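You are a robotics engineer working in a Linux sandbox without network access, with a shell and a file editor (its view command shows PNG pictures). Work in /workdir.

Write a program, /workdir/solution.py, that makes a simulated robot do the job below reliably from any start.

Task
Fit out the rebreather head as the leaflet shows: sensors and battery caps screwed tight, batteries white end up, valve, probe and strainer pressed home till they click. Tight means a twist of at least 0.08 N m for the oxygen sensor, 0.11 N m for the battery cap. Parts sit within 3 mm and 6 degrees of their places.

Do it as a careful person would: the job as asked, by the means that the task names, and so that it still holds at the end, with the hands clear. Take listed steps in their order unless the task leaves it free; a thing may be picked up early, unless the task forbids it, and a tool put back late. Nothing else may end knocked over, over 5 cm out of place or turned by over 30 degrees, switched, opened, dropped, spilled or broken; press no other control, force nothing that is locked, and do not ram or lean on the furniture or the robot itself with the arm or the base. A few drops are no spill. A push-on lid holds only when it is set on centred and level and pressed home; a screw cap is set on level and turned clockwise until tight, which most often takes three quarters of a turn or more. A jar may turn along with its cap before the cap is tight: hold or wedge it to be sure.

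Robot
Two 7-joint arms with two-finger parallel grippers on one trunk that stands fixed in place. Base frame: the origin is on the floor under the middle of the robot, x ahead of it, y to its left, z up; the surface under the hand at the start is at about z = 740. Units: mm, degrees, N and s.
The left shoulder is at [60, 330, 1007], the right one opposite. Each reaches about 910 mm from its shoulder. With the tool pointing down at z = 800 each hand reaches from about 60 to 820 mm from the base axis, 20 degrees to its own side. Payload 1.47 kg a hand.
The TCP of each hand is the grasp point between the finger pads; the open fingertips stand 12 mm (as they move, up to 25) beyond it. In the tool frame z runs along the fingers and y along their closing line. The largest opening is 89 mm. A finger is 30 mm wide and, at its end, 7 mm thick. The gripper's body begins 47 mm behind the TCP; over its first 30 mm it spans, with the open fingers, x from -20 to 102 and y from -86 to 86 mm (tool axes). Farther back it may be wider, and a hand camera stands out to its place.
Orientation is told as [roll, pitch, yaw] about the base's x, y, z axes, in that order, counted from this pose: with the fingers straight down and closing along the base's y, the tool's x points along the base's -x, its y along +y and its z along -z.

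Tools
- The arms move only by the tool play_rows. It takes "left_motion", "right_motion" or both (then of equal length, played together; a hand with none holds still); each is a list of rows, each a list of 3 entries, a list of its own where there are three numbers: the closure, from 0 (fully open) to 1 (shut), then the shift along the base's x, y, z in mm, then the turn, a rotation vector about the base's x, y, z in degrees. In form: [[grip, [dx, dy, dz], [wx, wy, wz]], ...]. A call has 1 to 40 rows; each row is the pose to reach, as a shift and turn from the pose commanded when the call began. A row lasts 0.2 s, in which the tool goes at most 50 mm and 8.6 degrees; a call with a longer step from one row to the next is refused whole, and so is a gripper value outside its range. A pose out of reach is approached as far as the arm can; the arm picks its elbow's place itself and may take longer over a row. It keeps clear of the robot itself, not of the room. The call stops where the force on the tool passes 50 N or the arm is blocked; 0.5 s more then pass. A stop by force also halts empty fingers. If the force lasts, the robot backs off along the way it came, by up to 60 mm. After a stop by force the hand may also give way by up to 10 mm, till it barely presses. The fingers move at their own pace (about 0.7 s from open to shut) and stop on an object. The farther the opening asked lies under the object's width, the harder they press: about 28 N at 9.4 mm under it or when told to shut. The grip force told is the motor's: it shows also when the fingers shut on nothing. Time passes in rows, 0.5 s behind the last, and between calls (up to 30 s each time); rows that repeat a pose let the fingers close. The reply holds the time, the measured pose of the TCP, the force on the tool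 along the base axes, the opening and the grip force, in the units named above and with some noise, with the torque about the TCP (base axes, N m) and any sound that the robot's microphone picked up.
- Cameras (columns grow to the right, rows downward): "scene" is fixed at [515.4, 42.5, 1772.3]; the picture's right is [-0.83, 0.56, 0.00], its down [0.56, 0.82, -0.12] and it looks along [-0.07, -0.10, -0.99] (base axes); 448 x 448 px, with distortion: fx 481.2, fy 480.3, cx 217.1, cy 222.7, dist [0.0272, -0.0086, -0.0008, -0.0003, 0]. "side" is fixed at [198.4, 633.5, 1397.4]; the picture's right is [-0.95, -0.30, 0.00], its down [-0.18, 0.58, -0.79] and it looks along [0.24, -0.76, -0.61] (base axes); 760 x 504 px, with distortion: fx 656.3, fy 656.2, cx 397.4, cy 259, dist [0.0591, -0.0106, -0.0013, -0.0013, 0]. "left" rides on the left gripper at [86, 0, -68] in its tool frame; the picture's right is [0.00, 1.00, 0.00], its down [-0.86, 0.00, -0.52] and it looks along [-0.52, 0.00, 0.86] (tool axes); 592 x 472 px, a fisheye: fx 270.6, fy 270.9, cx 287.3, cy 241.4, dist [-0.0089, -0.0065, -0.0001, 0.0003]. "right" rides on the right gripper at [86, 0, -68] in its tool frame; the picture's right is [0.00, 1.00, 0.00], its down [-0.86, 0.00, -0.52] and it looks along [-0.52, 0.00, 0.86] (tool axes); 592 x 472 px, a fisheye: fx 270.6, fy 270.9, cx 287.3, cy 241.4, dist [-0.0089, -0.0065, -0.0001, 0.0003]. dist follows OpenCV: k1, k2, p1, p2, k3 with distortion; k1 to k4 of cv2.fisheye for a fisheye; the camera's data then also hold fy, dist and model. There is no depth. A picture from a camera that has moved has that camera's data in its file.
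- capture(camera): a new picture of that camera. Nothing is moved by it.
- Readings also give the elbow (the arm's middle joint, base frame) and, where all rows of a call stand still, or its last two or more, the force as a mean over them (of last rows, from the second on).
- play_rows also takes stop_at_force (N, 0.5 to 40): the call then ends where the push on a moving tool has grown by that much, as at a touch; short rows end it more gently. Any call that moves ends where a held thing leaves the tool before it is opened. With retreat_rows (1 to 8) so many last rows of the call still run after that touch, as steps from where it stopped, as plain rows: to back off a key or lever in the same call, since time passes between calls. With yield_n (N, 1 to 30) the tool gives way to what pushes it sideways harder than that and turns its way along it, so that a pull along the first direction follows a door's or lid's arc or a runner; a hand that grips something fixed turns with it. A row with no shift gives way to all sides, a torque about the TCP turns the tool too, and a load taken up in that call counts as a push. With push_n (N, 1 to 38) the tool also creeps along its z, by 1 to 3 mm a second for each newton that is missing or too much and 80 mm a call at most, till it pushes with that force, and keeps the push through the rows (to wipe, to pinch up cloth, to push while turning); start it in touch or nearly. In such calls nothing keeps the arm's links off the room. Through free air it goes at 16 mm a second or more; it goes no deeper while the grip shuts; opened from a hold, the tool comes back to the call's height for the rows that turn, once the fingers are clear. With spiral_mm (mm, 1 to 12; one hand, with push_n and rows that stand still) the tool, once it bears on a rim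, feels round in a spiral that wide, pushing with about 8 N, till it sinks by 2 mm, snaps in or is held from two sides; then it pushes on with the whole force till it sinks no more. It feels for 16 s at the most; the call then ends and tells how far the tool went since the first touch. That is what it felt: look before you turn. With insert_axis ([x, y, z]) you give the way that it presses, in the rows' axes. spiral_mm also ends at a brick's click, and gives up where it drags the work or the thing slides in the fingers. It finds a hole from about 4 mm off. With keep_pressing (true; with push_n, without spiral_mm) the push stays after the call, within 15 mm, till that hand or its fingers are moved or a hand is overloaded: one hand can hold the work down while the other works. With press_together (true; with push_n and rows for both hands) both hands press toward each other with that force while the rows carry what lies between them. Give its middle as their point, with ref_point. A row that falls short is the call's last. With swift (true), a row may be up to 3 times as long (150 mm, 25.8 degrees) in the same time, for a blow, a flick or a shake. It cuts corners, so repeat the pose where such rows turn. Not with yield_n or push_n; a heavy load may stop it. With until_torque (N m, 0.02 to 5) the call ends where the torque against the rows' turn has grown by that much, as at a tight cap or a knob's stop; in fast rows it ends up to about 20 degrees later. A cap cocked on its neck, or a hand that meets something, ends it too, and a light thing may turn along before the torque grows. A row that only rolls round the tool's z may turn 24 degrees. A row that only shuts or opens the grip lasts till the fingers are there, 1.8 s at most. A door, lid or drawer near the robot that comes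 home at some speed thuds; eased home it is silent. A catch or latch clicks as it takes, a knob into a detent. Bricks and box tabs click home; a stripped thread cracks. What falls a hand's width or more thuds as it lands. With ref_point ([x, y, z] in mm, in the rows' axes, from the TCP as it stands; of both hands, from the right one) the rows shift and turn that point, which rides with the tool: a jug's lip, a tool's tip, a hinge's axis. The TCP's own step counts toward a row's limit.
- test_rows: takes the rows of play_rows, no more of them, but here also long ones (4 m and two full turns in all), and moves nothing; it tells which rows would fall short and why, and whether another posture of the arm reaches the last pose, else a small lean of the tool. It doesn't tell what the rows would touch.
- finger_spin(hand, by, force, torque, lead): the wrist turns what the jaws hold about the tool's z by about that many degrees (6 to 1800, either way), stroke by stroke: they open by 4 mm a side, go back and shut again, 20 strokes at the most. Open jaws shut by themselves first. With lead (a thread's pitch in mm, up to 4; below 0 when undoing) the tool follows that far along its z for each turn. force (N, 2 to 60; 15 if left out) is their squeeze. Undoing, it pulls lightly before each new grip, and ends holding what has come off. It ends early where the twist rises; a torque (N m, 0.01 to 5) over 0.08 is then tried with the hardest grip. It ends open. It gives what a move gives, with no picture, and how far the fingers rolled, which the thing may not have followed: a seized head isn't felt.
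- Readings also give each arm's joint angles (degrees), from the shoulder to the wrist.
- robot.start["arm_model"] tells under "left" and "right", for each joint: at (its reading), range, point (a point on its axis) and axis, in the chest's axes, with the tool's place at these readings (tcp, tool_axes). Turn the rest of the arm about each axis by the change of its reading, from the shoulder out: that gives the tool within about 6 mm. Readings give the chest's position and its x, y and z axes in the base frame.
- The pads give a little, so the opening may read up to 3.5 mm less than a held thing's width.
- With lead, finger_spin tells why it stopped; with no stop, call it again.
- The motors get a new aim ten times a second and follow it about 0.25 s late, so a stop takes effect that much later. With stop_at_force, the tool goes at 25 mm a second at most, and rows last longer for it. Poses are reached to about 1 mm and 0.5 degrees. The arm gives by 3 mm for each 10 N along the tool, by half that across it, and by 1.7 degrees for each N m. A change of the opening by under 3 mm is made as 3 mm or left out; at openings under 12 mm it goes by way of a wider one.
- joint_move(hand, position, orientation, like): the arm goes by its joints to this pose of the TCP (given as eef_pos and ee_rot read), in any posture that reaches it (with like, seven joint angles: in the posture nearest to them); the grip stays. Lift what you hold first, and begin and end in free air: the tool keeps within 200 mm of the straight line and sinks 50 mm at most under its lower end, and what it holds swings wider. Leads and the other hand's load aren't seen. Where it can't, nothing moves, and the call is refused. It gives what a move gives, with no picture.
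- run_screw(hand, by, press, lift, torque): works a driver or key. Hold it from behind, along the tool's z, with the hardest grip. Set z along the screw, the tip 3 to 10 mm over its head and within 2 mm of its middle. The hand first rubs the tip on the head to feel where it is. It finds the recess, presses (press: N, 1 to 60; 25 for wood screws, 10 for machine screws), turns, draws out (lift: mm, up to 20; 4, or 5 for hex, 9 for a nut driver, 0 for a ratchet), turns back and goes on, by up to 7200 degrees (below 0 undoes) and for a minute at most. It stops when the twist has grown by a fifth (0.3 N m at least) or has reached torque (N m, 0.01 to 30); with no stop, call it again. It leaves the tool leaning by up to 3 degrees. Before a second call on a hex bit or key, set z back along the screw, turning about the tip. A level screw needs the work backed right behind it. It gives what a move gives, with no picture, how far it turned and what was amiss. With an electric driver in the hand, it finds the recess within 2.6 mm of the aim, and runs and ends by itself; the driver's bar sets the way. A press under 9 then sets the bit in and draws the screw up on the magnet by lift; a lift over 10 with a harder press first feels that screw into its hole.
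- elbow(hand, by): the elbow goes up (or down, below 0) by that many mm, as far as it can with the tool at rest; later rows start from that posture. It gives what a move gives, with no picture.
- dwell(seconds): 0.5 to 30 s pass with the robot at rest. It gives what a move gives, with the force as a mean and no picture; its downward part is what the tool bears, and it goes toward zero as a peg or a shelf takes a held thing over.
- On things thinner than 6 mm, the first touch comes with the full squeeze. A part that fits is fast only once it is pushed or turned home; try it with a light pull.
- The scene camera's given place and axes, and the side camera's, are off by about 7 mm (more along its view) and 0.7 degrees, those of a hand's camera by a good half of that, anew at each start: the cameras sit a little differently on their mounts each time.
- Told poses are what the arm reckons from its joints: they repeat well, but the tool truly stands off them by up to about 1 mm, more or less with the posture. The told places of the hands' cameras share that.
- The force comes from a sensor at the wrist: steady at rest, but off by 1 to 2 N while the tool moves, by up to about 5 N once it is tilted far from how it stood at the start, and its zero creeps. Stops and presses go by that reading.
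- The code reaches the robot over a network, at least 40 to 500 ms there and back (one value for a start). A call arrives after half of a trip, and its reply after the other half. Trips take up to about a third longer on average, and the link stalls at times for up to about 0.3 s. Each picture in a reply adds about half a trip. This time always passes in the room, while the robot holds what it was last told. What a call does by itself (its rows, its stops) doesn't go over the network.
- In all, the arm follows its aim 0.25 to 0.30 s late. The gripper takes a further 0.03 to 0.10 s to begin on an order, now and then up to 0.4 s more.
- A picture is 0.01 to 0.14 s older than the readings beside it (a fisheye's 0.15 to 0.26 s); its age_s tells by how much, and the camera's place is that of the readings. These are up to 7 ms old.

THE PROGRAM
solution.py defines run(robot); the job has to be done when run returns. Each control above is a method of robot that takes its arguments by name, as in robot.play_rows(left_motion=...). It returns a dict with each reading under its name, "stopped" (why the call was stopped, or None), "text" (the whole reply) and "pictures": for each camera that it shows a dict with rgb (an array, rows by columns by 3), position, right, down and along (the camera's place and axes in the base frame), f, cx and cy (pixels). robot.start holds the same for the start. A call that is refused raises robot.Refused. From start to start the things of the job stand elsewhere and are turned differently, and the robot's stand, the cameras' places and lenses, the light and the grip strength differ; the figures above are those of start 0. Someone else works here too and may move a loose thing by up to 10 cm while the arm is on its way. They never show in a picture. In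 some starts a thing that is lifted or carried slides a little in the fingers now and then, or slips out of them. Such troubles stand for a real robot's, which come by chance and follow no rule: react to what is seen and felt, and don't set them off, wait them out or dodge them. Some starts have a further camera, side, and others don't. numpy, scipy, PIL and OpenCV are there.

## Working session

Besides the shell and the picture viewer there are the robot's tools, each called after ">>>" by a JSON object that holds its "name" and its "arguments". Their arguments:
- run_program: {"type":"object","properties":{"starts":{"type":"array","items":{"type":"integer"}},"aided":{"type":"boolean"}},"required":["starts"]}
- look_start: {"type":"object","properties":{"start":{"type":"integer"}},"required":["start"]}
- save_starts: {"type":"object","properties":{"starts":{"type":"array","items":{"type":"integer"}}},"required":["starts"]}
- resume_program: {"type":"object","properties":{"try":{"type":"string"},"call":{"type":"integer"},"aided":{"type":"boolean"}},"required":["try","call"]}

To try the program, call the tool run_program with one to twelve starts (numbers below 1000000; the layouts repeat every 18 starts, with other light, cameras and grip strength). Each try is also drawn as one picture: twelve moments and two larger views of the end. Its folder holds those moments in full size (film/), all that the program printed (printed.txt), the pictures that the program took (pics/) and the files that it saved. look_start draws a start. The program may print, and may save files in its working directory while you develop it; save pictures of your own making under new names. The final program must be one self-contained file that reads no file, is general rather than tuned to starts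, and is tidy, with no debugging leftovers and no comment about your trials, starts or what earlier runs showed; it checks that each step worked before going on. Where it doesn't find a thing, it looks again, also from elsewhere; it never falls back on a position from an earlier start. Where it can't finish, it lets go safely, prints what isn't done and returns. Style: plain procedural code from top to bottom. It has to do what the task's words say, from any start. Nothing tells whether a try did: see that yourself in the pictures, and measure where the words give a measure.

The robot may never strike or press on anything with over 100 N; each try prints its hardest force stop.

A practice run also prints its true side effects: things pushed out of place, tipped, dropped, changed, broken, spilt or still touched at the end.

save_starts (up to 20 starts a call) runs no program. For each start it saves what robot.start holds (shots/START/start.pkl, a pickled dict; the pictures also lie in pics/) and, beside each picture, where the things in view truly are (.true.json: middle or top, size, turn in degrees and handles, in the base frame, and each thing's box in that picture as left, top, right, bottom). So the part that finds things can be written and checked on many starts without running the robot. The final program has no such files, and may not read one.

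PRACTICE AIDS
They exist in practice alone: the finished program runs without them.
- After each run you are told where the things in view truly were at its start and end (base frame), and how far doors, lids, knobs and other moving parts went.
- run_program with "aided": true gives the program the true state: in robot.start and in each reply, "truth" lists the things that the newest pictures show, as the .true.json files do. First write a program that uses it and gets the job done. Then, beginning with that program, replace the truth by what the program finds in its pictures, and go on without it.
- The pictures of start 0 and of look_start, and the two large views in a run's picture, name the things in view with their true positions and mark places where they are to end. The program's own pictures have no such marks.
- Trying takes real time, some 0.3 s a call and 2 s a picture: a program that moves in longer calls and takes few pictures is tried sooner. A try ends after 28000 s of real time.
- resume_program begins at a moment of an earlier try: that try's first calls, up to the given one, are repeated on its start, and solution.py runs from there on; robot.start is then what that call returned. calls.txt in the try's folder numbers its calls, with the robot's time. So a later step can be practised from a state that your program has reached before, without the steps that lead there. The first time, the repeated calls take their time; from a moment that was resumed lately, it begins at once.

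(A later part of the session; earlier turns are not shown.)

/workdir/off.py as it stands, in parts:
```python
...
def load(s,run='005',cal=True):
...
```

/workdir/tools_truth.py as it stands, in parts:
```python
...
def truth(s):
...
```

```bash
cd /workdir && cat src/f_scene.py src/g_parts.py
```

```text
# Finding the head, the board and the leaflet


def search(views, clues, guess, spans, step, headings):
    """The spot near a guess at which a body's clues show best, and how well.

    A clue is a colour, points that have it, partners that haven't, and the most a pair may count.
    """
    shifts = grid(marks(-spans[0], spans[0], step), marks(-spans[1], spans[1], step), [0])[:, None]
    best = (-np.inf, guess)
    for degrees in headings:
        spot, scores = guess + [0, 0, 0, degrees], 0
        for view, (colour, *pair, most) in itertools.product(views, clues):
            points, partners = (standing(p, spot) + shifts for p in pair)
            image = colour_map(view, colour)
            contrast = sample(image, project(view, points)) - sample(image, project(view, partners))
            shown = in_picture(view, points) & in_picture(view, partners)
            scores = scores + (np.clip(contrast / most, -1, 1) * shown).sum(axis=1)
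        if scores.max() > best[0]:
            best = (scores.max(), spot + np.append(shifts[scores.argmax()], 0))
    return best[1], best[0] / len(views) / sum(len(clue[1]) for clue in clues)


def head_clues():
    """The bright rims of the open sockets, and the colours of the parts that are in place."""
    names = [name for name in open_sockets() if "battery" not in name]
    rims_and_beside = (lambda outer, inner: (outer + inner) / 2, lambda outer, inner: outer + 3.5)
    clues = [("light", *(ring_points(names, radius, 8)[0] for radius in rims_and_beside), 0.4)] if names else []
    spokes = heading(spread(0, 360, 45))
    for place, level in world["fitted"].items():
        kind, socket = PLACES[place][:2]
        if kind in ("sensor", "probe", "cap", "strainer"):
            top, radius = np.array([*SOCKETS[socket][:2], level + GRIPS[kind][1]]), GRIPS[kind][2] / 2
            clues.append((KEY_COLOURS[kind][0], top + (radius - 3) * spokes, top + (radius + 4) * spokes, 1))
    return clues


def find_head(views):
    """Finds the head anywhere on the table, as a dark disc with its sockets."""
    spokes = heading(spread(0, 360, 20))
    rim, far = ([("light", a * spokes + z * UP, b * spokes + HEAD_HEIGHT * UP, 0.6)] for a, b, z in ((96, 80, 53), (135, 55, 11)))
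    spot = search(views, rim + far, np.array([600, 0, TABLE_Z, 0]), (260, 360), 12, [0])[0]
    spot = search(views, rim + far, spot, (18, 18), 3, [0])[0]
    spot = search(views, head_clues(), spot, (12, 12), 2.4, np.arange(-180, 180, 4))[0]
    world["head"], score = search(views, head_clues(), spot, (4, 4), 1, marks(-3, 3, 1))
    return score > 0.15


def find_board(views):
    edges = [(x, y, BOARD_HEIGHT) for x in (-140, 140) for y in marks(-260, 260, 40)]
    edges = np.array(edges + [(x, y, BOARD_HEIGHT) for x in marks(-120, 120, 30) for y in (-280, 280)])
    outward = (abs(edges) == [140, 280, 0]) * np.sign(edges)
    for margin, span, step in ((10, 110, 7), (3, 8, 1.5)):
        clue = ("board", edges - margin * outward, edges + margin * outward, 0.8)
        world["board"] = search(views, [clue], world["board"], (span, span), step, marks(-margin, margin, margin / 3))[0]


def find_leaflet(views):
    """Finds the foot of the leaflet, which stands behind the board, by its white margin."""
    foot, side = grid([0], marks(-190, 190, 20), [0]) + 4 * LEAFLET_SLOPE, marks(20, 270, 18)[:, None] * LEAFLET_SLOPE
    edges = np.vstack([foot, side + LEAFLET_HALF * LEFT, side - LEAFLET_HALF * LEFT])
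    outward = np.vstack([0 * foot - LEAFLET_SLOPE, 0 * side + LEFT, 0 * side - LEFT])
    spot = np.append(standing([195, 0, 0], world["board"]), world["board"][3])
    for margin, spans, step, turns in ((6, (50, 160), 5, marks(-15, 15, 2.5)), (3, (7, 7), 1.5, marks(-2, 2, 1))):
        clue = ("light", edges - margin * outward, edges + margin * outward, 0.15)
        spot = search(views, [clue], spot, spans, step, turns)[0]
    world["leaflet"] = spot


def calibrate(hand, views):
    """Fits a hand camera's mounting, and the head's spot, to views of the head and the fingers."""
    correction = world["calibration"][hand] = np.zeros(6)
    for reach in (24, 24, 16, 8):
        rows, values = [np.eye(3) / 4], [-correction[:3] / 4]
        for view in map(aim, views):
            _, errors, slopes, found = finger_errors(view, reach)
            weight = trust(errors, found, reach)
            rows.append(-slopes @ view["axes"] * weight[:, None])
            values.append(errors * weight)
        correction[:3] += solve(rows, values)
    seen = np.array([search([aim(view)], head_clues(), world["head"], (12, 12), 1.5, (-2, 0, 2))[0] for view in views])
    head = np.median(seen, axis=0)
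    drift = seen[:, :3] - head[:3]
    leeway = np.concatenate([[4, 4, 4, 0.4, 0.4, 0.4], [99, 99, 1, 99], np.full(drift.size, 0.4)])
    for reach in (4, 4, 3, 3, 2, 2):
        state = np.concatenate([correction, [0, 0, head[2] - TABLE_Z, 0], drift.ravel()])
        rows, values, matched = [np.diag(1 / leeway)], [-state / leeway], []
        for i, view in enumerate(map(aim, views)):
            rings = ring_errors(view, head + np.append(drift[i], 0), (), reach)
            for on_rings, (points, errors, slopes, found) in ((True, rings), (False, finger_errors(view, reach))):
                row = np.zeros((len(points), len(leeway)))
                row[:, :3] = -slopes @ view["axes"]
                row[:, 3:6] = np.radians(np.cross(slopes, points - view["eye"]) @ view["axes"])
                if on_rings:
                    row[:, 6:9] = row[:, 10 + 3 * i : 13 + 3 * i] = slopes
                    row[:, 9] = np.radians(np.cross(points - head[:3], slopes)[:, 2])
                    matched.append(agreement(errors, found))
                weight = trust(errors, found, reach)
                rows.append(row * weight[:, None])
                values.append(errors * weight)
        change = solve(rows, values)
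        correction += change[:6]
        head, drift = head + change[6:10], drift + change[10:].reshape(-1, 3)
    world["head"] = head
    return min(matched)


def fit_head(view, reaches):
    """Fits the head, with the parts that are in place, to one view; returns how well it agrees."""
    leeway = np.array([20, 20, 0.7, 20])
    for reach in reaches:
        head, parts, held = world["head"], fitted_parts(), solids(held_parts(), head=False)
        bodies = solids(parts) + held
        pieces = [ring_errors(view, head, bodies, reach)]
        pieces += [outline_errors(view, part, solids(parts[:i] + parts[i + 1 :]) + held, reach) for i, part in enumerate(parts)]
        points, errors, slopes, found = (np.concatenate(column) for column in zip(*pieces))
        weight = trust(errors, found, reach) * np.where(np.arange(len(points)) < len(pieces[0][0]), 1, 0.5)
        rows = np.column_stack([slopes, np.radians(np.cross(points - head[:3], slopes)[:, 2])]) * weight[:, None]
        world["head"] = head + solve([rows, np.diag(1 / leeway)], [errors * weight, [0, 0, TABLE_Z - head[2], 0] / leeway])
    return agreement(errors, found)


def track_head(view):
    """Follows the head, which is loose and may have slid."""
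    before = world["head"]
    if fit_head(view, (4, 3, 2, 2)) < 0.5:
        world["head"] = search([view], head_clues(), before, (20, 20), 1.5, marks(-8, 8, 2))[0]
        if fit_head(view, (5, 4, 3, 2, 2)) < 0.4:
            world["head"] = before
            raise Setback("the head is not where it was")
# Finding the parts


def colour_score(views, kind, positions, axes):
    """The share of a part's visible surface that has the right colour, for many poses."""
    points, normals, areas, colours = skin(kind)
    points, normals = placed(points, positions, axes), normals @ np.swapaxes(axes, -1, -2)
    groups = (colours[:, None] == np.unique(colours)).astype(float)
    scores = []
    for view in views:
        weights = np.maximum(dot(normals, unit(view["eye"] - points))[..., 0], 0) * areas
        match = colour_match(view, colours, np.swapaxes(project(view, points), 0, 1)).T
        sizes = weights @ groups + 1
        scores.append(np.sum((weights * match) @ groups / np.sqrt(sizes), axis=1) / np.sqrt(sizes).sum(axis=1))
    return np.mean(scores, axis=0)


def fit(part, views, bodies, reaches=(5, 4, 3, 2, 2), leeway=(20, 20, 20, 30, 30, 30), basis=np.eye(3)):
    """Fits a part's pose to its edges. Leeway is the expected error in mm and degrees along basis."""
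    part, moved, leeway = dict(part), np.zeros(6), np.array(leeway, float)
    for reach in reaches:
        centre = middle(part)
        pieces = [outline_errors(view, part, bodies, reach) for view in views]
        points, errors, slopes, found = (np.concatenate(column) for column in zip(*pieces))
        weight = trust(errors, found, reach)
        rows = np.hstack([slopes @ basis, np.radians(np.cross(points - centre, slopes)) @ basis]) * weight[:, None]
        change = solve([rows, np.diag(1 / leeway)], [errors * weight, -moved / leeway])
        moved += change
        rotation = turn(basis @ change[3:])
        part["position"] = centre + basis @ change[:3] + rotation @ (part["position"] - centre)
        part["axes"] = rotation @ part["axes"]
    part["edges"] = agreement(errors, found)
    part["colour"] = colour_score(views, part["kind"], part["position"][None], part["axes"][None])[0]
    return part


def merit(part):
    return part["colour"] + part["edges"]


def best_views(views, point, bodies, count):
    """The nearest views that show the space around a point."""
    around = point + np.vstack([np.zeros(3), 14 * heading(spread(0, 360, 60))]) + 8 * UP
    around = around[distance_to(bodies, around) > 0]
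    good = [view for view in views if visible(view, around, bodies).sum() > 0.7 * len(around)]
    return sorted(good, key=lambda view: length(view["eye"] - point))[:count]


def work_space():
    """A grid of points over the part of the table where things can lie."""
    points = standing(grid(marks(-250, 330, 5), marks(-480, 480, 5), [5, 15, 28, 44]), world["board"])
    points[:, 2] += ground(points) - TABLE_Z
    local = (points - world["leaflet"][:3]) @ turn(world["leaflet"][3] * UP)
    in_leaflet = (abs(local[:, 1]) < LEAFLET_HALF + 4) & (local @ np.cross(LEFT, LEAFLET_SLOPE) > -4)
    return points[~in_leaflet]


def seeds(views, colour, points, bodies):
    """Points that several views agree to have a colour, the surest first."""
    votes = np.array([sample(cv2.blur(colour_map(view, colour), (5, 5)), project(view, points)) for view in views])
    likely = votes.sum(axis=0) > 1.0
    likely[likely] = distance_to(bodies, points[likely]) > 5
    points, votes = points[likely], votes[:, likely]
    shown = np.array([visible(view, points, solids([])) for view in views])
    agreed = (votes * shown).sum(axis=0) / (shown.sum(axis=0) + 1)
    order = np.argsort(-agreed)
    points, found = points[order][agreed[order] > 0.28], []
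    while len(points) and len(found) < 12:
        found.append(points[0])
        points = points[length(points[:, :2] - points[0, :2]) > 28]
    return found


def rough_poses(views, kind, seed):
    """The poses near a seed, one for each way of lying or standing, that best explain the colours."""
    random, tries = np.random.default_rng(0), 24
    if kind == "bar":
        axes = turn((world["head"][3] + np.arange(-90, 90, 15))[:, None] * UP)
    else:
        axes = frame(np.vstack([UP, UP, UP, heading(spread(0, 360, 30))]), [0.6, 0.7, 0.4])
    keys = np.tile(seed, (len(axes), 1))
    for shift, lean, keep in ((10, 8, 9), (8, 12, 7), (5, 9, 5), (3, 6, 4), (2, 4, 4), (1.2, 3, 4)):
        noise = (random.normal(size=(2, len(axes), tries, 3)) * (np.arange(tries) > 0)[:, None]).reshape(2, -1, 3)
        axes = turn(lean * noise[0] * ([0.2, 0.2, 1] if kind == "bar" else 1)) @ np.repeat(axes, tries, axis=0)
        keys = np.repeat(keys, tries, axis=0) + shift * noise[1] * [1, 1, 0.5]
        points = placed(skin(kind)[0], keys - KEY_COLOURS[kind][1] * axes[..., 2], axes)
        gaps = (points[..., 2] - ground(points)).min(axis=1)
        keys[:, 2] += np.clip(gaps, -1, 14) - gaps
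        scores = colour_score(views, kind, keys - KEY_COLOURS[kind][1] * axes[..., 2], axes).reshape(-1, tries)
        best = (tries * np.arange(len(scores)) + scores.argmax(axis=1))[np.argsort(-scores.max(axis=1))[:keep]]
        keys, axes, scores = keys[best], axes[best], scores.ravel()[best]
    good = scores > max(0.4, scores[0] - 0.15)
    return [dict(kind=kind, position=k - KEY_COLOURS[kind][1] * a[:, 2], axes=a) for k, a in zip(keys[good], axes[good])]


def find_parts(views, kind, points, others):
    """All likely parts of a kind in the views, the best first."""
    found, bodies = [], solids(others)
    for seed in seeds(views, KEY_COLOURS[kind][0], points, bodies):
        near = best_views(views, seed, bodies, 4)
        if len(near) > 1 and distance_to(solids([p for p in found if merit(p) > 1.35], head=False), seed) > 8:
            fits = [fit(part, near, bodies, (4, 3, 2, 2)) for part in rough_poses(near[:3], kind, seed)]
            found += sorted(fits, key=merit)[-1:]
    distinct = []
    for part in sorted(found, key=merit, reverse=True):
        if distance_to(bodies + solids(distinct, head=False), middle(part)) > 4:
            distinct.append(part)
    return distinct


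def missing(kind):
    """How many parts of a kind are neither in place nor in a hand."""
    open_places = [place for place in PLACES if PLACES[place][0] == kind and place not in world["fitted"]]
    return len(open_places) - sum(part["kind"] == kind for part in world["held"].values())


def find_loose_parts(views):
    world["loose"], points = [], work_space()
    for kind in KEY_COLOURS:
        if missing(kind) > 0:
            found = find_parts(views, kind, points, world["loose"] + fitted_parts())
            world["loose"] += [part for part in found if merit(part) > 1.0][: missing(kind)]
```

```bash
cd /workdir && cat exp.py; cat dev.py; cat off.py; cat tools_truth.py tools_mont.py
```

```text
import sys,pickle,time,os,glob; sys.path.insert(0,'/workdir')
for f in ('a_base','b_data','e_hand','m_motion'): exec(open('/workdir/src/%s.py'%f).read())
np.set_printoptions(suppress=True,precision=1,linewidth=160)
PICS=[]
def log(*a): print(*a,file=LOG,flush=True)
def extra(r): return [l[:150] for l in r['text'].split('\n') if l and not l.startswith(('stopped','left_','right_','time','chest','left joints','right joints','truth'))]
def show(h,tag=''):
    r=world['reading']; log(tag,h[0],'t',r['time'],r[h+'_eef_pos'],r[h+'_ee_rot'],'F',r[h+'_contact_force'],'T',r[h+'_ft_torque'],'w',r[h+'_gripper_width'],r[h+'_finger_force'],(r['stopped'] or '')[:90],extra(r) or '')
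def cap(c,tag=''):
    r=world['robot'].capture(camera=c); p=r['pictures'][c]; p['cam']=c; p['tag']=tag
    p['tools']={h:tool(h) for h in HANDS}; p['widths']={h:width(h) for h in HANDS}; p['truth']=r.get('truth')
    if c in HANDS: p['tool']=tool(c); p['width']=width(c)
    PICS.append(p); return p
def tr(name,c='scene'):
    r=world['robot'].capture(camera=c); T=r.get('truth'); T=T['things'] if isinstance(T,dict) else T
    log('   truth',[(t['centre'],t['yaw'],t['tilt'],t['foot_top_z']) for t in T if t['name'] in (name,'rebreather head') and t['centre'][2]>790],[l for l in r['text'].split('\n') if 'heard' in l],r.get('heard'))
    return T
def go(goals):
    tracks={h:path(h,tool(h),g,70,18,True) for h,g in goals.items()}
    r=play({h:t+t[-1:] for h,t in tracks.items()},swift=True)
    for h,g in goals.items():
        p,R=tool(h)
        e=np.linalg.norm(p-g[0]),np.linalg.norm(turn_vector(R@g[1].T))
        if e[0]>3 or e[1]>2 or r['stopped']: log('GO short',h,np.round(e,1),r['stopped'],r[h+'_joint angles'])
def mv(h,p,R=None,tag=None,**k):
    r=move(h,np.array(p,float),R,**k)
    if tag is not None or r['stopped']: show(h,tag or '')
    return r
def down(az): return frame(-UP,heading(az))
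def begin(robot):
    global LOG,T,H,START; LOG=open('log.txt','w')
    START=int(os.path.basename(os.getcwd()).split('start')[-1])
    world.update(robot=robot,reading=robot.start,grip={'left':0,'right':0},shoulder={'left':np.array([60,330,1007.]),'right':np.array([60,-330,1007.])})
    T=robot.start['truth']; T=T['things'] if isinstance(T,dict) else T
    H=np.array([t for t in T if t['name']=='rebreather head'][0]['centre']); H[2]=740
def end(): pickle.dump(PICS,open('pics.pkl','wb'))
def find(name,near):
    return min([t for t in T if t['name']==name],key=lambda t:np.hypot(t['centre'][0]-near[0],t['centre'][1]-near[1]))
def sock(n): return H+SOCKETS[n][:3]
def pick_top(h,t,dia,depth,az,extra_open=16,squeeze=0):
    top=np.array([*t['centre'][:2],t['foot_top_z'][1]]); p=top+UP*(fingertip(dia)-depth)
    set_opening(h,dia+extra_open,False); go({h:(np.array([p[0],p[1],920]),down(az))})
    mv(h,p+UP*25,down(az),step=25); mv(h,p,down(az),step=10,hold=1,tag='at')
    set_opening(h,squeeze); show(h,'closed'); 
    mv(h,np.array([p[0],p[1],950]),step=25,hold=2,tag='lifted')
def pick_side(h,t,dia,length,axis_az,at):
    a=heading(axis_az); c=np.array(t['centre'])
    R=frame(-UP,-a); g=c+a*(at-length/2); tipz=c[2]-dia/2+2.5
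    p=np.array([g[0],g[1],tipz+fingertip(dia)])
    set_opening(h,dia+14,False); go({h:(np.array([p[0],p[1],920]),R)})
    mv(h,p+UP*30,R,step=25); mv(h,p,R,step=10,hold=1,tag='at')
    set_opening(h,0); show(h,'closed'); P,R=tool(h)
    bottom=np.array([-at*-1.0,0,p[2]-c[2]])  # in the tool frame; the part's top lies along -x
    mv(h,np.array([p[0],p[1],930]),step=25,hold=2,tag='lifted')
    return bottom
def handover(g,bottom,top_at,dia,depth,point=(450,-20,900),giver_open=None):
    r=other(g); s=1 if g=='left' else -1
    toward=np.array([0,-s,0.]); zg=-UP*np.cos(np.radians(35))+toward*np.sin(np.radians(35))
    Rg=frame(zg,-toward); a=-Rg[:,0]
    top=np.array(point,float); pg=top-a*top_at-Rg@bottom
    Rr=frame(-a,[1,0,0]); pr=top+a*(fingertip(dia)-depth)
    set_opening(r,dia+16,False)
    go({g:(pg,Rg),r:(pr+a*70,Rr)})
    mv(g,pg,Rg,hold=1,tag='giver'); mv(r,pr+a*45,Rr,hold=1); cap(r,'pre'); cap(g,'giver')
    mv(r,pr,Rr,step=10,hold=1,tag='recv at'); cap(r,'at')
    set_opening(r,0); show(r,'recv closed'); show(g,'giver')
    set_opening(g,width(g)+16); show(r,'giver opened')
    mv(g,pg-zg*70,step=25); cap(r,'held'); cap(g,'held other')
    go({g:(np.array([380,330*s,1000.]),down(-90*s))})
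    return r

def head_now(c):
    T=world['robot'].capture(camera=c).get('truth'); T=T['things'] if isinstance(T,dict) else T
    t=[t for t in T if t['name']=='rebreather head'][0]; H[:2]=t['centre'][:2]; log('head',t['centre'],t['yaw'])
import numpy as np, pickle, time, os
from scipy.spatial.transform import Rotation as Rot
R0=np.diag([-1.,1.,-1.])
def Rof(rpy): return Rot.from_euler('xyz',rpy,degrees=True).as_matrix()@R0
def rpyof(R): return Rot.from_matrix(R@R0).as_euler('xyz',degrees=True)
def rv(v): return Rot.from_rotvec(np.array(v,float),degrees=True).as_matrix()
def unit(v): v=np.array(v,float); return v/np.linalg.norm(v)
def frame(z,x):
    z=unit(z); x=np.array(x,float); x=unit(x-z*(x@z)); return np.column_stack([x,np.cross(z,x),z])
S={}
def init(robot):
    S['robot']=robot; S['r']=robot.start; S['pics']=[]; S['g']={'left':0,'right':0}
def pose(h): r=S['r']; return np.array(r[h+'_eef_pos']),Rof(r[h+'_ee_rot'])
def show(h,tag=''):
    r=S['r']; print(tag,h,r['time'],r[h+'_eef_pos'],r[h+'_ee_rot'],'F',r[h+'_contact_force'],'T',r[h+'_ft_torque'],'w',r[h+'_gripper_width'],r[h+'_finger_force'],'J',r[h+'_joint angles'],r['stopped'],extra(r),flush=True)
def extra(r):
    return [l for l in r['text'].split('\n') if not l.startswith(('left_','right_','time','chest','left joints','right joints'))]
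def move(h,p,R=None,g=None,v=40,hold=0,w=None,tag='',**kw):
    p0,Ra=pose(h)
    if R is None: R=Ra
    if g is None: g=S['g'][h]
    S['g'][h]=g
    d=np.array(p)-p0
    if w is None: w=Rot.from_matrix(R@Ra.T).as_rotvec(degrees=True)
    w=np.array(w,float)
    n=int(max(np.linalg.norm(d)/v,np.linalg.norm(w)/8.4))+1
    rows=[[g,list(d*(i+1)/n),list(w*(i+1)/n)] for i in range(n)]
    rows+=rows[-1:]*hold
    t=time.time()
    S['r']=r=S['robot'].play_rows(**{h+'_motion':rows},**kw)
    show(h,tag+' %.1fs'%(time.time()-t))
    return r
def grip(h,g):
    S['g'][h]=g
    S['r']=S['robot'].play_rows(**{h+'_motion':[[g,[0,0,0],[0,0,0]]]}); show(h,'grip %.2f'%g)
def jmove(h,p,R,like=None):
    t=time.time()
    try:
        kw={} if like is None else {'like':list(like)}
        S['r']=S['robot'].joint_move(hand=h,position=list(map(float,p)),orientation=list(rpyof(R)),**kw); show(h,'jm %.1fs'%(time.time()-t))
    except S['robot'].Refused as e: print('refused',e)
def cap(c,**kw):
    p=S['robot'].capture(camera=c); q=p['pictures'][c]; q['state']={k:v for k,v in S['r'].items() if k not in('pictures','text','arm_model','truth')}; q['cam']=c; q['truth']=p.get('truth'); q.update(kw)
    S['pics'].append(q); return q
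def save(): pickle.dump(S['pics'],open('pics.pkl','wb'))
CAM=np.array([86.,0,-68])
def campose(c,along,down):
    a=unit(along); d=np.array(down,float); d=unit(d-a*(d@a))
    z=.856*a-.517*d; x=-.517*a-.856*d
    R=frame(z,x); return np.array(c)-R@CAM,R
import glob,pickle,sys,time
sys.path.insert(0,'/workdir')
from tools_mont import mont
for f in sorted(glob.glob('/workdir/src/*.py')): exec(compile(open(f).read(),f,'exec'))
np.set_printoptions(suppress=True,precision=2,linewidth=160)
_A=frame([-.5168,0,.8561],[0,1,0]); _O=np.array([86.65,0,-68.4])
def offview(p):
    v=dict(p,hand=p['cam'],maps={}); v['image']=cv2.GaussianBlur(p['rgb'].astype(np.float32),(0,0),.6)
    R=np.column_stack([p['right'],p['down'],p['along']])@_A.T; v['tool']=(p['position']-R@_O,R); return aim(v)
def load(s,run='005',cal=True):
    world.clear(); world['calibration']={h:np.zeros(6) for h in HANDS}; world['mount']={h:(_O,_A) for h in HANDS}; world['gain']={}
    P,T=pickle.load(open(f'/workdir/runs/{run}_start{s}/pics.pkl','rb'))
    H=np.array([t for t in T if t['name']=='rebreather head'][0]['centre']); world['head']=np.array([H[0],H[1],740,0])
    V=[offview(p) for p in P]
    if cal:
        for h in HANDS: calibrate(h,[v for v in V if v['hand']==h and v['tag']=='cal'])
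        for v in V: aim(v)
    return V,T
STARTS=[0,2,3,5,9,11,13,16,17]
NAMES={'oxygen sensor':'sensor','battery':'battery','battery cap':'cap','centre tube':'tube','solenoid valve':'valve','temperature probe':'probe','strainer cap':'strainer','water trap sleeve':'sleeve','sensor contact bar':'bar'}
def load5(s):
    V,T=load(s,cal=False); world['calibration']=pickle.load(open('/workdir/cal005.pkl','rb'))[s]
    for v in V: aim(v)
    return V,T
def ortho(v,c,hx,hy,s,z):
    P=np.stack(np.meshgrid(-np.arange(-hx,hx,1/s),-np.arange(-hy,hy,1/s),indexing='ij'),-1)
    P=np.concatenate([P+c[:2],np.full(P.shape[:2]+(1,),z)],-1)
    return sample(v['rgb'],project(v,P),cv2.INTER_CUBIC)[:,:,::-1].copy()
def draw(view,part,im,col=(0,255,255),s=1,o0=(0,0)):
    eye=(view['eye']-part['position'])@part['axes']
    o=bar_outline(eye) if part['kind']=='bar' else stack_outline(part['kind'],eye)
    for u in project(view,part['position']+o[0]@part['axes'].T)-o0: cv2.circle(im,(int((u[0]+.5)*s),int((u[1]+.5)*s)),0 if s<4 else 1,col,-1)
def crop(view,part,size=200,mm=50,label=''):
    c=middle(part); u=np.round(project(view,c)); h=int(270*mm/np.linalg.norm(view['eye']-c))
    im=cv2.getRectSubPix(view['rgb'],(2*h+1,2*h+1),tuple(map(float,u)))
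    im=cv2.resize(im,(size,size),interpolation=cv2.INTER_CUBIC)[:,:,::-1].copy()
    draw(view,part,im,s=size/(2*h+1),o0=u-h); cv2.putText(im,label,(2,12),0,.4,(0,0,255)); return im
def setup5(s):
    V,T=load5(s); world['board']=world['head']+[-25,0,11,0]
    for h in HANDS: set_gain(h,[v for v in V if v['hand']==h and v['tag'] in('s1','s2')])
    return V,T
def from_truth(t,V):
    kind=NAMES[t['name']]; c=np.array(t['centre']); out=[]
    if kind=='bar': return dict(kind=kind,position=c-6*UP,axes=turn((t['yaw']+90)*UP))
    if t['tilt']<3: dirs=[UP]
    else: dirs=[heading(a)*np.sin(np.radians(t['tilt']))+UP*np.cos(np.radians(t['tilt'])) for a in ([t['yaw']+90,t['yaw']-90] if t['tilt']>45 else range(0,360,30))]
    A=frame(np.array(dirs),[.6,.7,.4]); P=c-A[...,2]*height(kind)/2
    vs=best_views(V,c,solids([]),3)
    ps=[fit(dict(kind=kind,position=P[i],axes=A[i]),vs,[],(2,2)) for i in range(len(A))]
    i=int(np.argmax([merit(p) for p in ps])); return dict(kind=kind,position=P[i],axes=A[i])
import json,glob
def truth(s):
    best={}
    out=[]
    for c in ['scene','side','left','right']:
        try: T=json.load(open(f'shots/{s}/pics/000_{c}.true.json'))['things']
        except: continue
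        for t in T:
            k=(t['name'],tuple(t['centre']))
            if k not in best: best[k]=t
    return sorted(best.values(),key=lambda t:t['name'])
import cv2, numpy as np, pickle, sys
def mont(ims, cols):
    h=max(i.shape[0] for i in ims); w=max(i.shape[1] for i in ims)
    rows=(len(ims)+cols-1)//cols
    M=np.zeros((rows*h,cols*w,3),np.uint8)
    for k,i in enumerate(ims):
        M[k//cols*h:k//cols*h+i.shape[0],k%cols*w:k%cols*w+i.shape[1]]=i
    return M
```

View /workdir/start0/pics/000_scene.png

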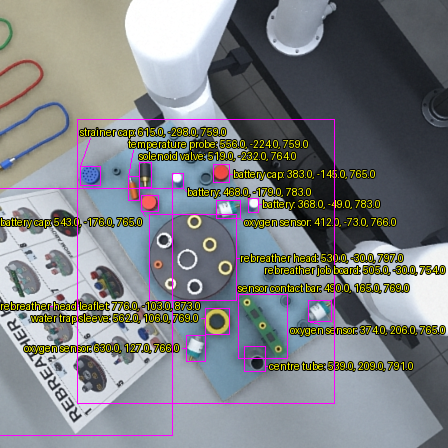

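View /workdir/start0/pics/000_side.png

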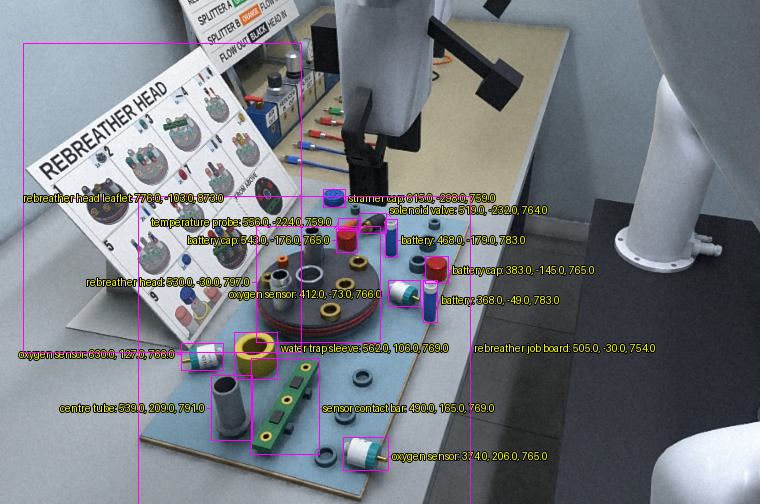

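```bash
cd /workdir && python3 -c "
import pickle,numpy as np
s=pickle.load(open('shots/3/start.pkl','rb'))
for k,v in s.items():
    if k=='pictures': print(k,{c:{a:(b if a!='rgb' else b.shape) for a,b in p.items()} for c,p in v.items() if c=='left'})
    elif k=='text': pass
    else: print(k,v)
"; python3 -c "
from tools_truth import truth
for t in truth(3): print(t)
" | head -5; sed -n 1,60p runs/007_start0/log.txt 2>/dev/null | cut -c1-260; ls runs
```

```text
stopped None
time 0.0
left_eef_pos [429.5, 171.2, 1064.6]
left_ee_rot [0.0, 0.0, 0.0]
left_contact_force [0.0, 0.0, 0.0]
left_ft_torque [0.0, 0.0, 0.0]
left_gripper_width 88.8
left_finger_force 0.0
left_joint angles [39.4, -15.4, -14.0, 116.4, -3.7, 78.6, -153.4]
left_elbow [45.9, 358.0, 1303.0]
right_eef_pos [476.4, -304.6, 1026.1]
right_ee_rot [0.0, 0.1, 0.2]
right_contact_force [0.0, 0.0, 0.0]
right_ft_torque [0.0, 0.0, 0.0]
right_gripper_width 88.8
right_finger_force 0.1
right_joint angles [69.2, -23.5, -56.1, 118.9, -20.0, 75.7, -159.6]
right_elbow [69.0, -430.2, 1287.1]
chest position [-0.2, 0.0, 1007.1]
chest axes [[1.0, 0.0004, 0.0], [-0.0004, 1.0, 0.0], [0.0, 0.0, 1.0]]
pictures {'left': {'position': array([ 342.4,  172.1, 1132.9]), 'right': array([2.e-04, 1.e+00, 7.e-04]), 'down': array([ 8.562e-01, -5.000e-04,  5.166e-01]), 'along': array([ 5.166e-01,  4.000e-04, -8.562e-01]), 'f': 270.6, 'cx': 287.3, 'cy': 241.4, 'fy': 270.9, 'dist': array([-0.0089, -0.0065, -0.0001,  0.0003]), 'model': 'fisheye', 'age_s': 0.228, 'rgb': (472, 592, 3)}}
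arm_model {'left': {'at': [39.41, -15.43, -14.03, 116.36, -3.73, 78.64, -153.38], 'range': [[-175.0, 175.0], [-116.0, 118.0], [-175.0, 175.0], [-3.0, 181.0], [-175.0, 175.0], [-95.0, 178.0], [-175.0, 175.0]], 'point': [[60.0, 330.0, 0.0], [60.0, 330.0, 0.0], [-0.2, 379.5, 282.4], [45.8, 358.1, 296.0], [361.9, 205.5, 304.4], [361.9, 205.5, 304.4], [429.8, 171.4, 207.4]], 'axis': [[0.0, 0.0, -1.0], [0.6349, 0.7726, 0.0], [0.2055, -0.1689, -0.964], [0.4354, 0.8979, -0.0645], [-0.8766, 0.4392, 0.1968], [0.4478, 0.8941, -0.0007], [0.0002, 0.0006, 1.0]], 'slides': [False, False, False, False, False, False, False], 'tcp': [429.8, 171.3, 57.6], 'tool_axes': [[-1.0, -0.0003, 0.0002], [-0.0003, 1.0, -0.0006], [-0.0002, -0.0006, -1.0]]}, 'right': {'at': [69.18, -23.52, -56.08, 118.9, -20.0, 75.69, -159.57], 'range': [[-175.0, 175.0], [-116.0, 118.0], [-175.0, 175.0], [-3.0, 181.0], [-175.0, 175.0], [-95.0, 178.0], [-175.0, 175.0]], 'point': [[60.0, -330.0, 0.0], [60.0, -330.0, 0.0], [18.4, -439.3, 268.7], [68.7, -429.6, 280.4], [405.5, -331.4, 265.9], [405.5, -331.4, 265.9], [476.6, -304.7, 168.9]], 'axis': [[0.0, 0.0, 1.0], [-0.9347, 0.3554, 0.0], [-0.1418, -0.3729, 0.917], [-0.2513, 0.9095, 0.3311], [0.9068, 0.3408, -0.2481], [-0.3519, 0.9361, -0.0002], [-0.0009, -0.0006, -1.0]], 'slides': [False, False, False, False, False, False, False], 'tcp': [476.4, -304.7, 19.1], 'tool_axes': [[-1.0, -0.0029, 0.0009], [-0.0029, 1.0, -0.0006], [-0.0009, -0.0006, -1.0]]}}
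{'name': 'battery', 'centre': [611.0, -343.0, 783.0], 'size': [18.0, 18.0, 65.0], 'yaw': 129.0, 'tilt': 0, 'foot_top_z': [751.0, 816.0], 'box': [340, 178, 357, 195]}
{'name': 'battery', 'centre': [378.0, -329.0, 749.0], 'size': [18.0, 18.0, 65.0], 'yaw': -90.0, 'tilt': 90, 'foot_top_z': [736.0, 762.0], 'box': [349, 285, 363, 318]}
{'name': 'battery cap', 'centre': [395.0, 18.0, 757.0], 'size': [33.0, 33.0, 28.0], 'yaw': 92.0, 'tilt': 90, 'foot_top_z': [737.0, 777.0], 'box': [177, 302, 195, 318]}
{'name': 'battery cap', 'centre': [557.0, -295.0, 765.0], 'size': [33.0, 33.0, 28.0], 'yaw': -69.0, 'tilt': 0, 'foot_top_z': [751.0, 779.0], 'box': [319, 208, 337, 225]}
{'name': 'blue hose', 'centre': [703.0, -505.0, 744.0], 'corners': [[648.0, -477.0, 743.0], [642.0, -528.0, 743.0], [783.0, -537.0, 747.0], [783.0, -473.0, 747.0]], 'top_z': 747.0, 'box': [389, 111, 430, 166]}
002_start9
003_start0
004_start0
004_start1
005_start0
005_start11
005_start13
005_start16
005_start17
005_start2
005_start3
005_start5
005_start9
006_start0
006_start18
006_start36
006_start54
007_start108
007_start126
007_start7
007_start72
007_start90
```

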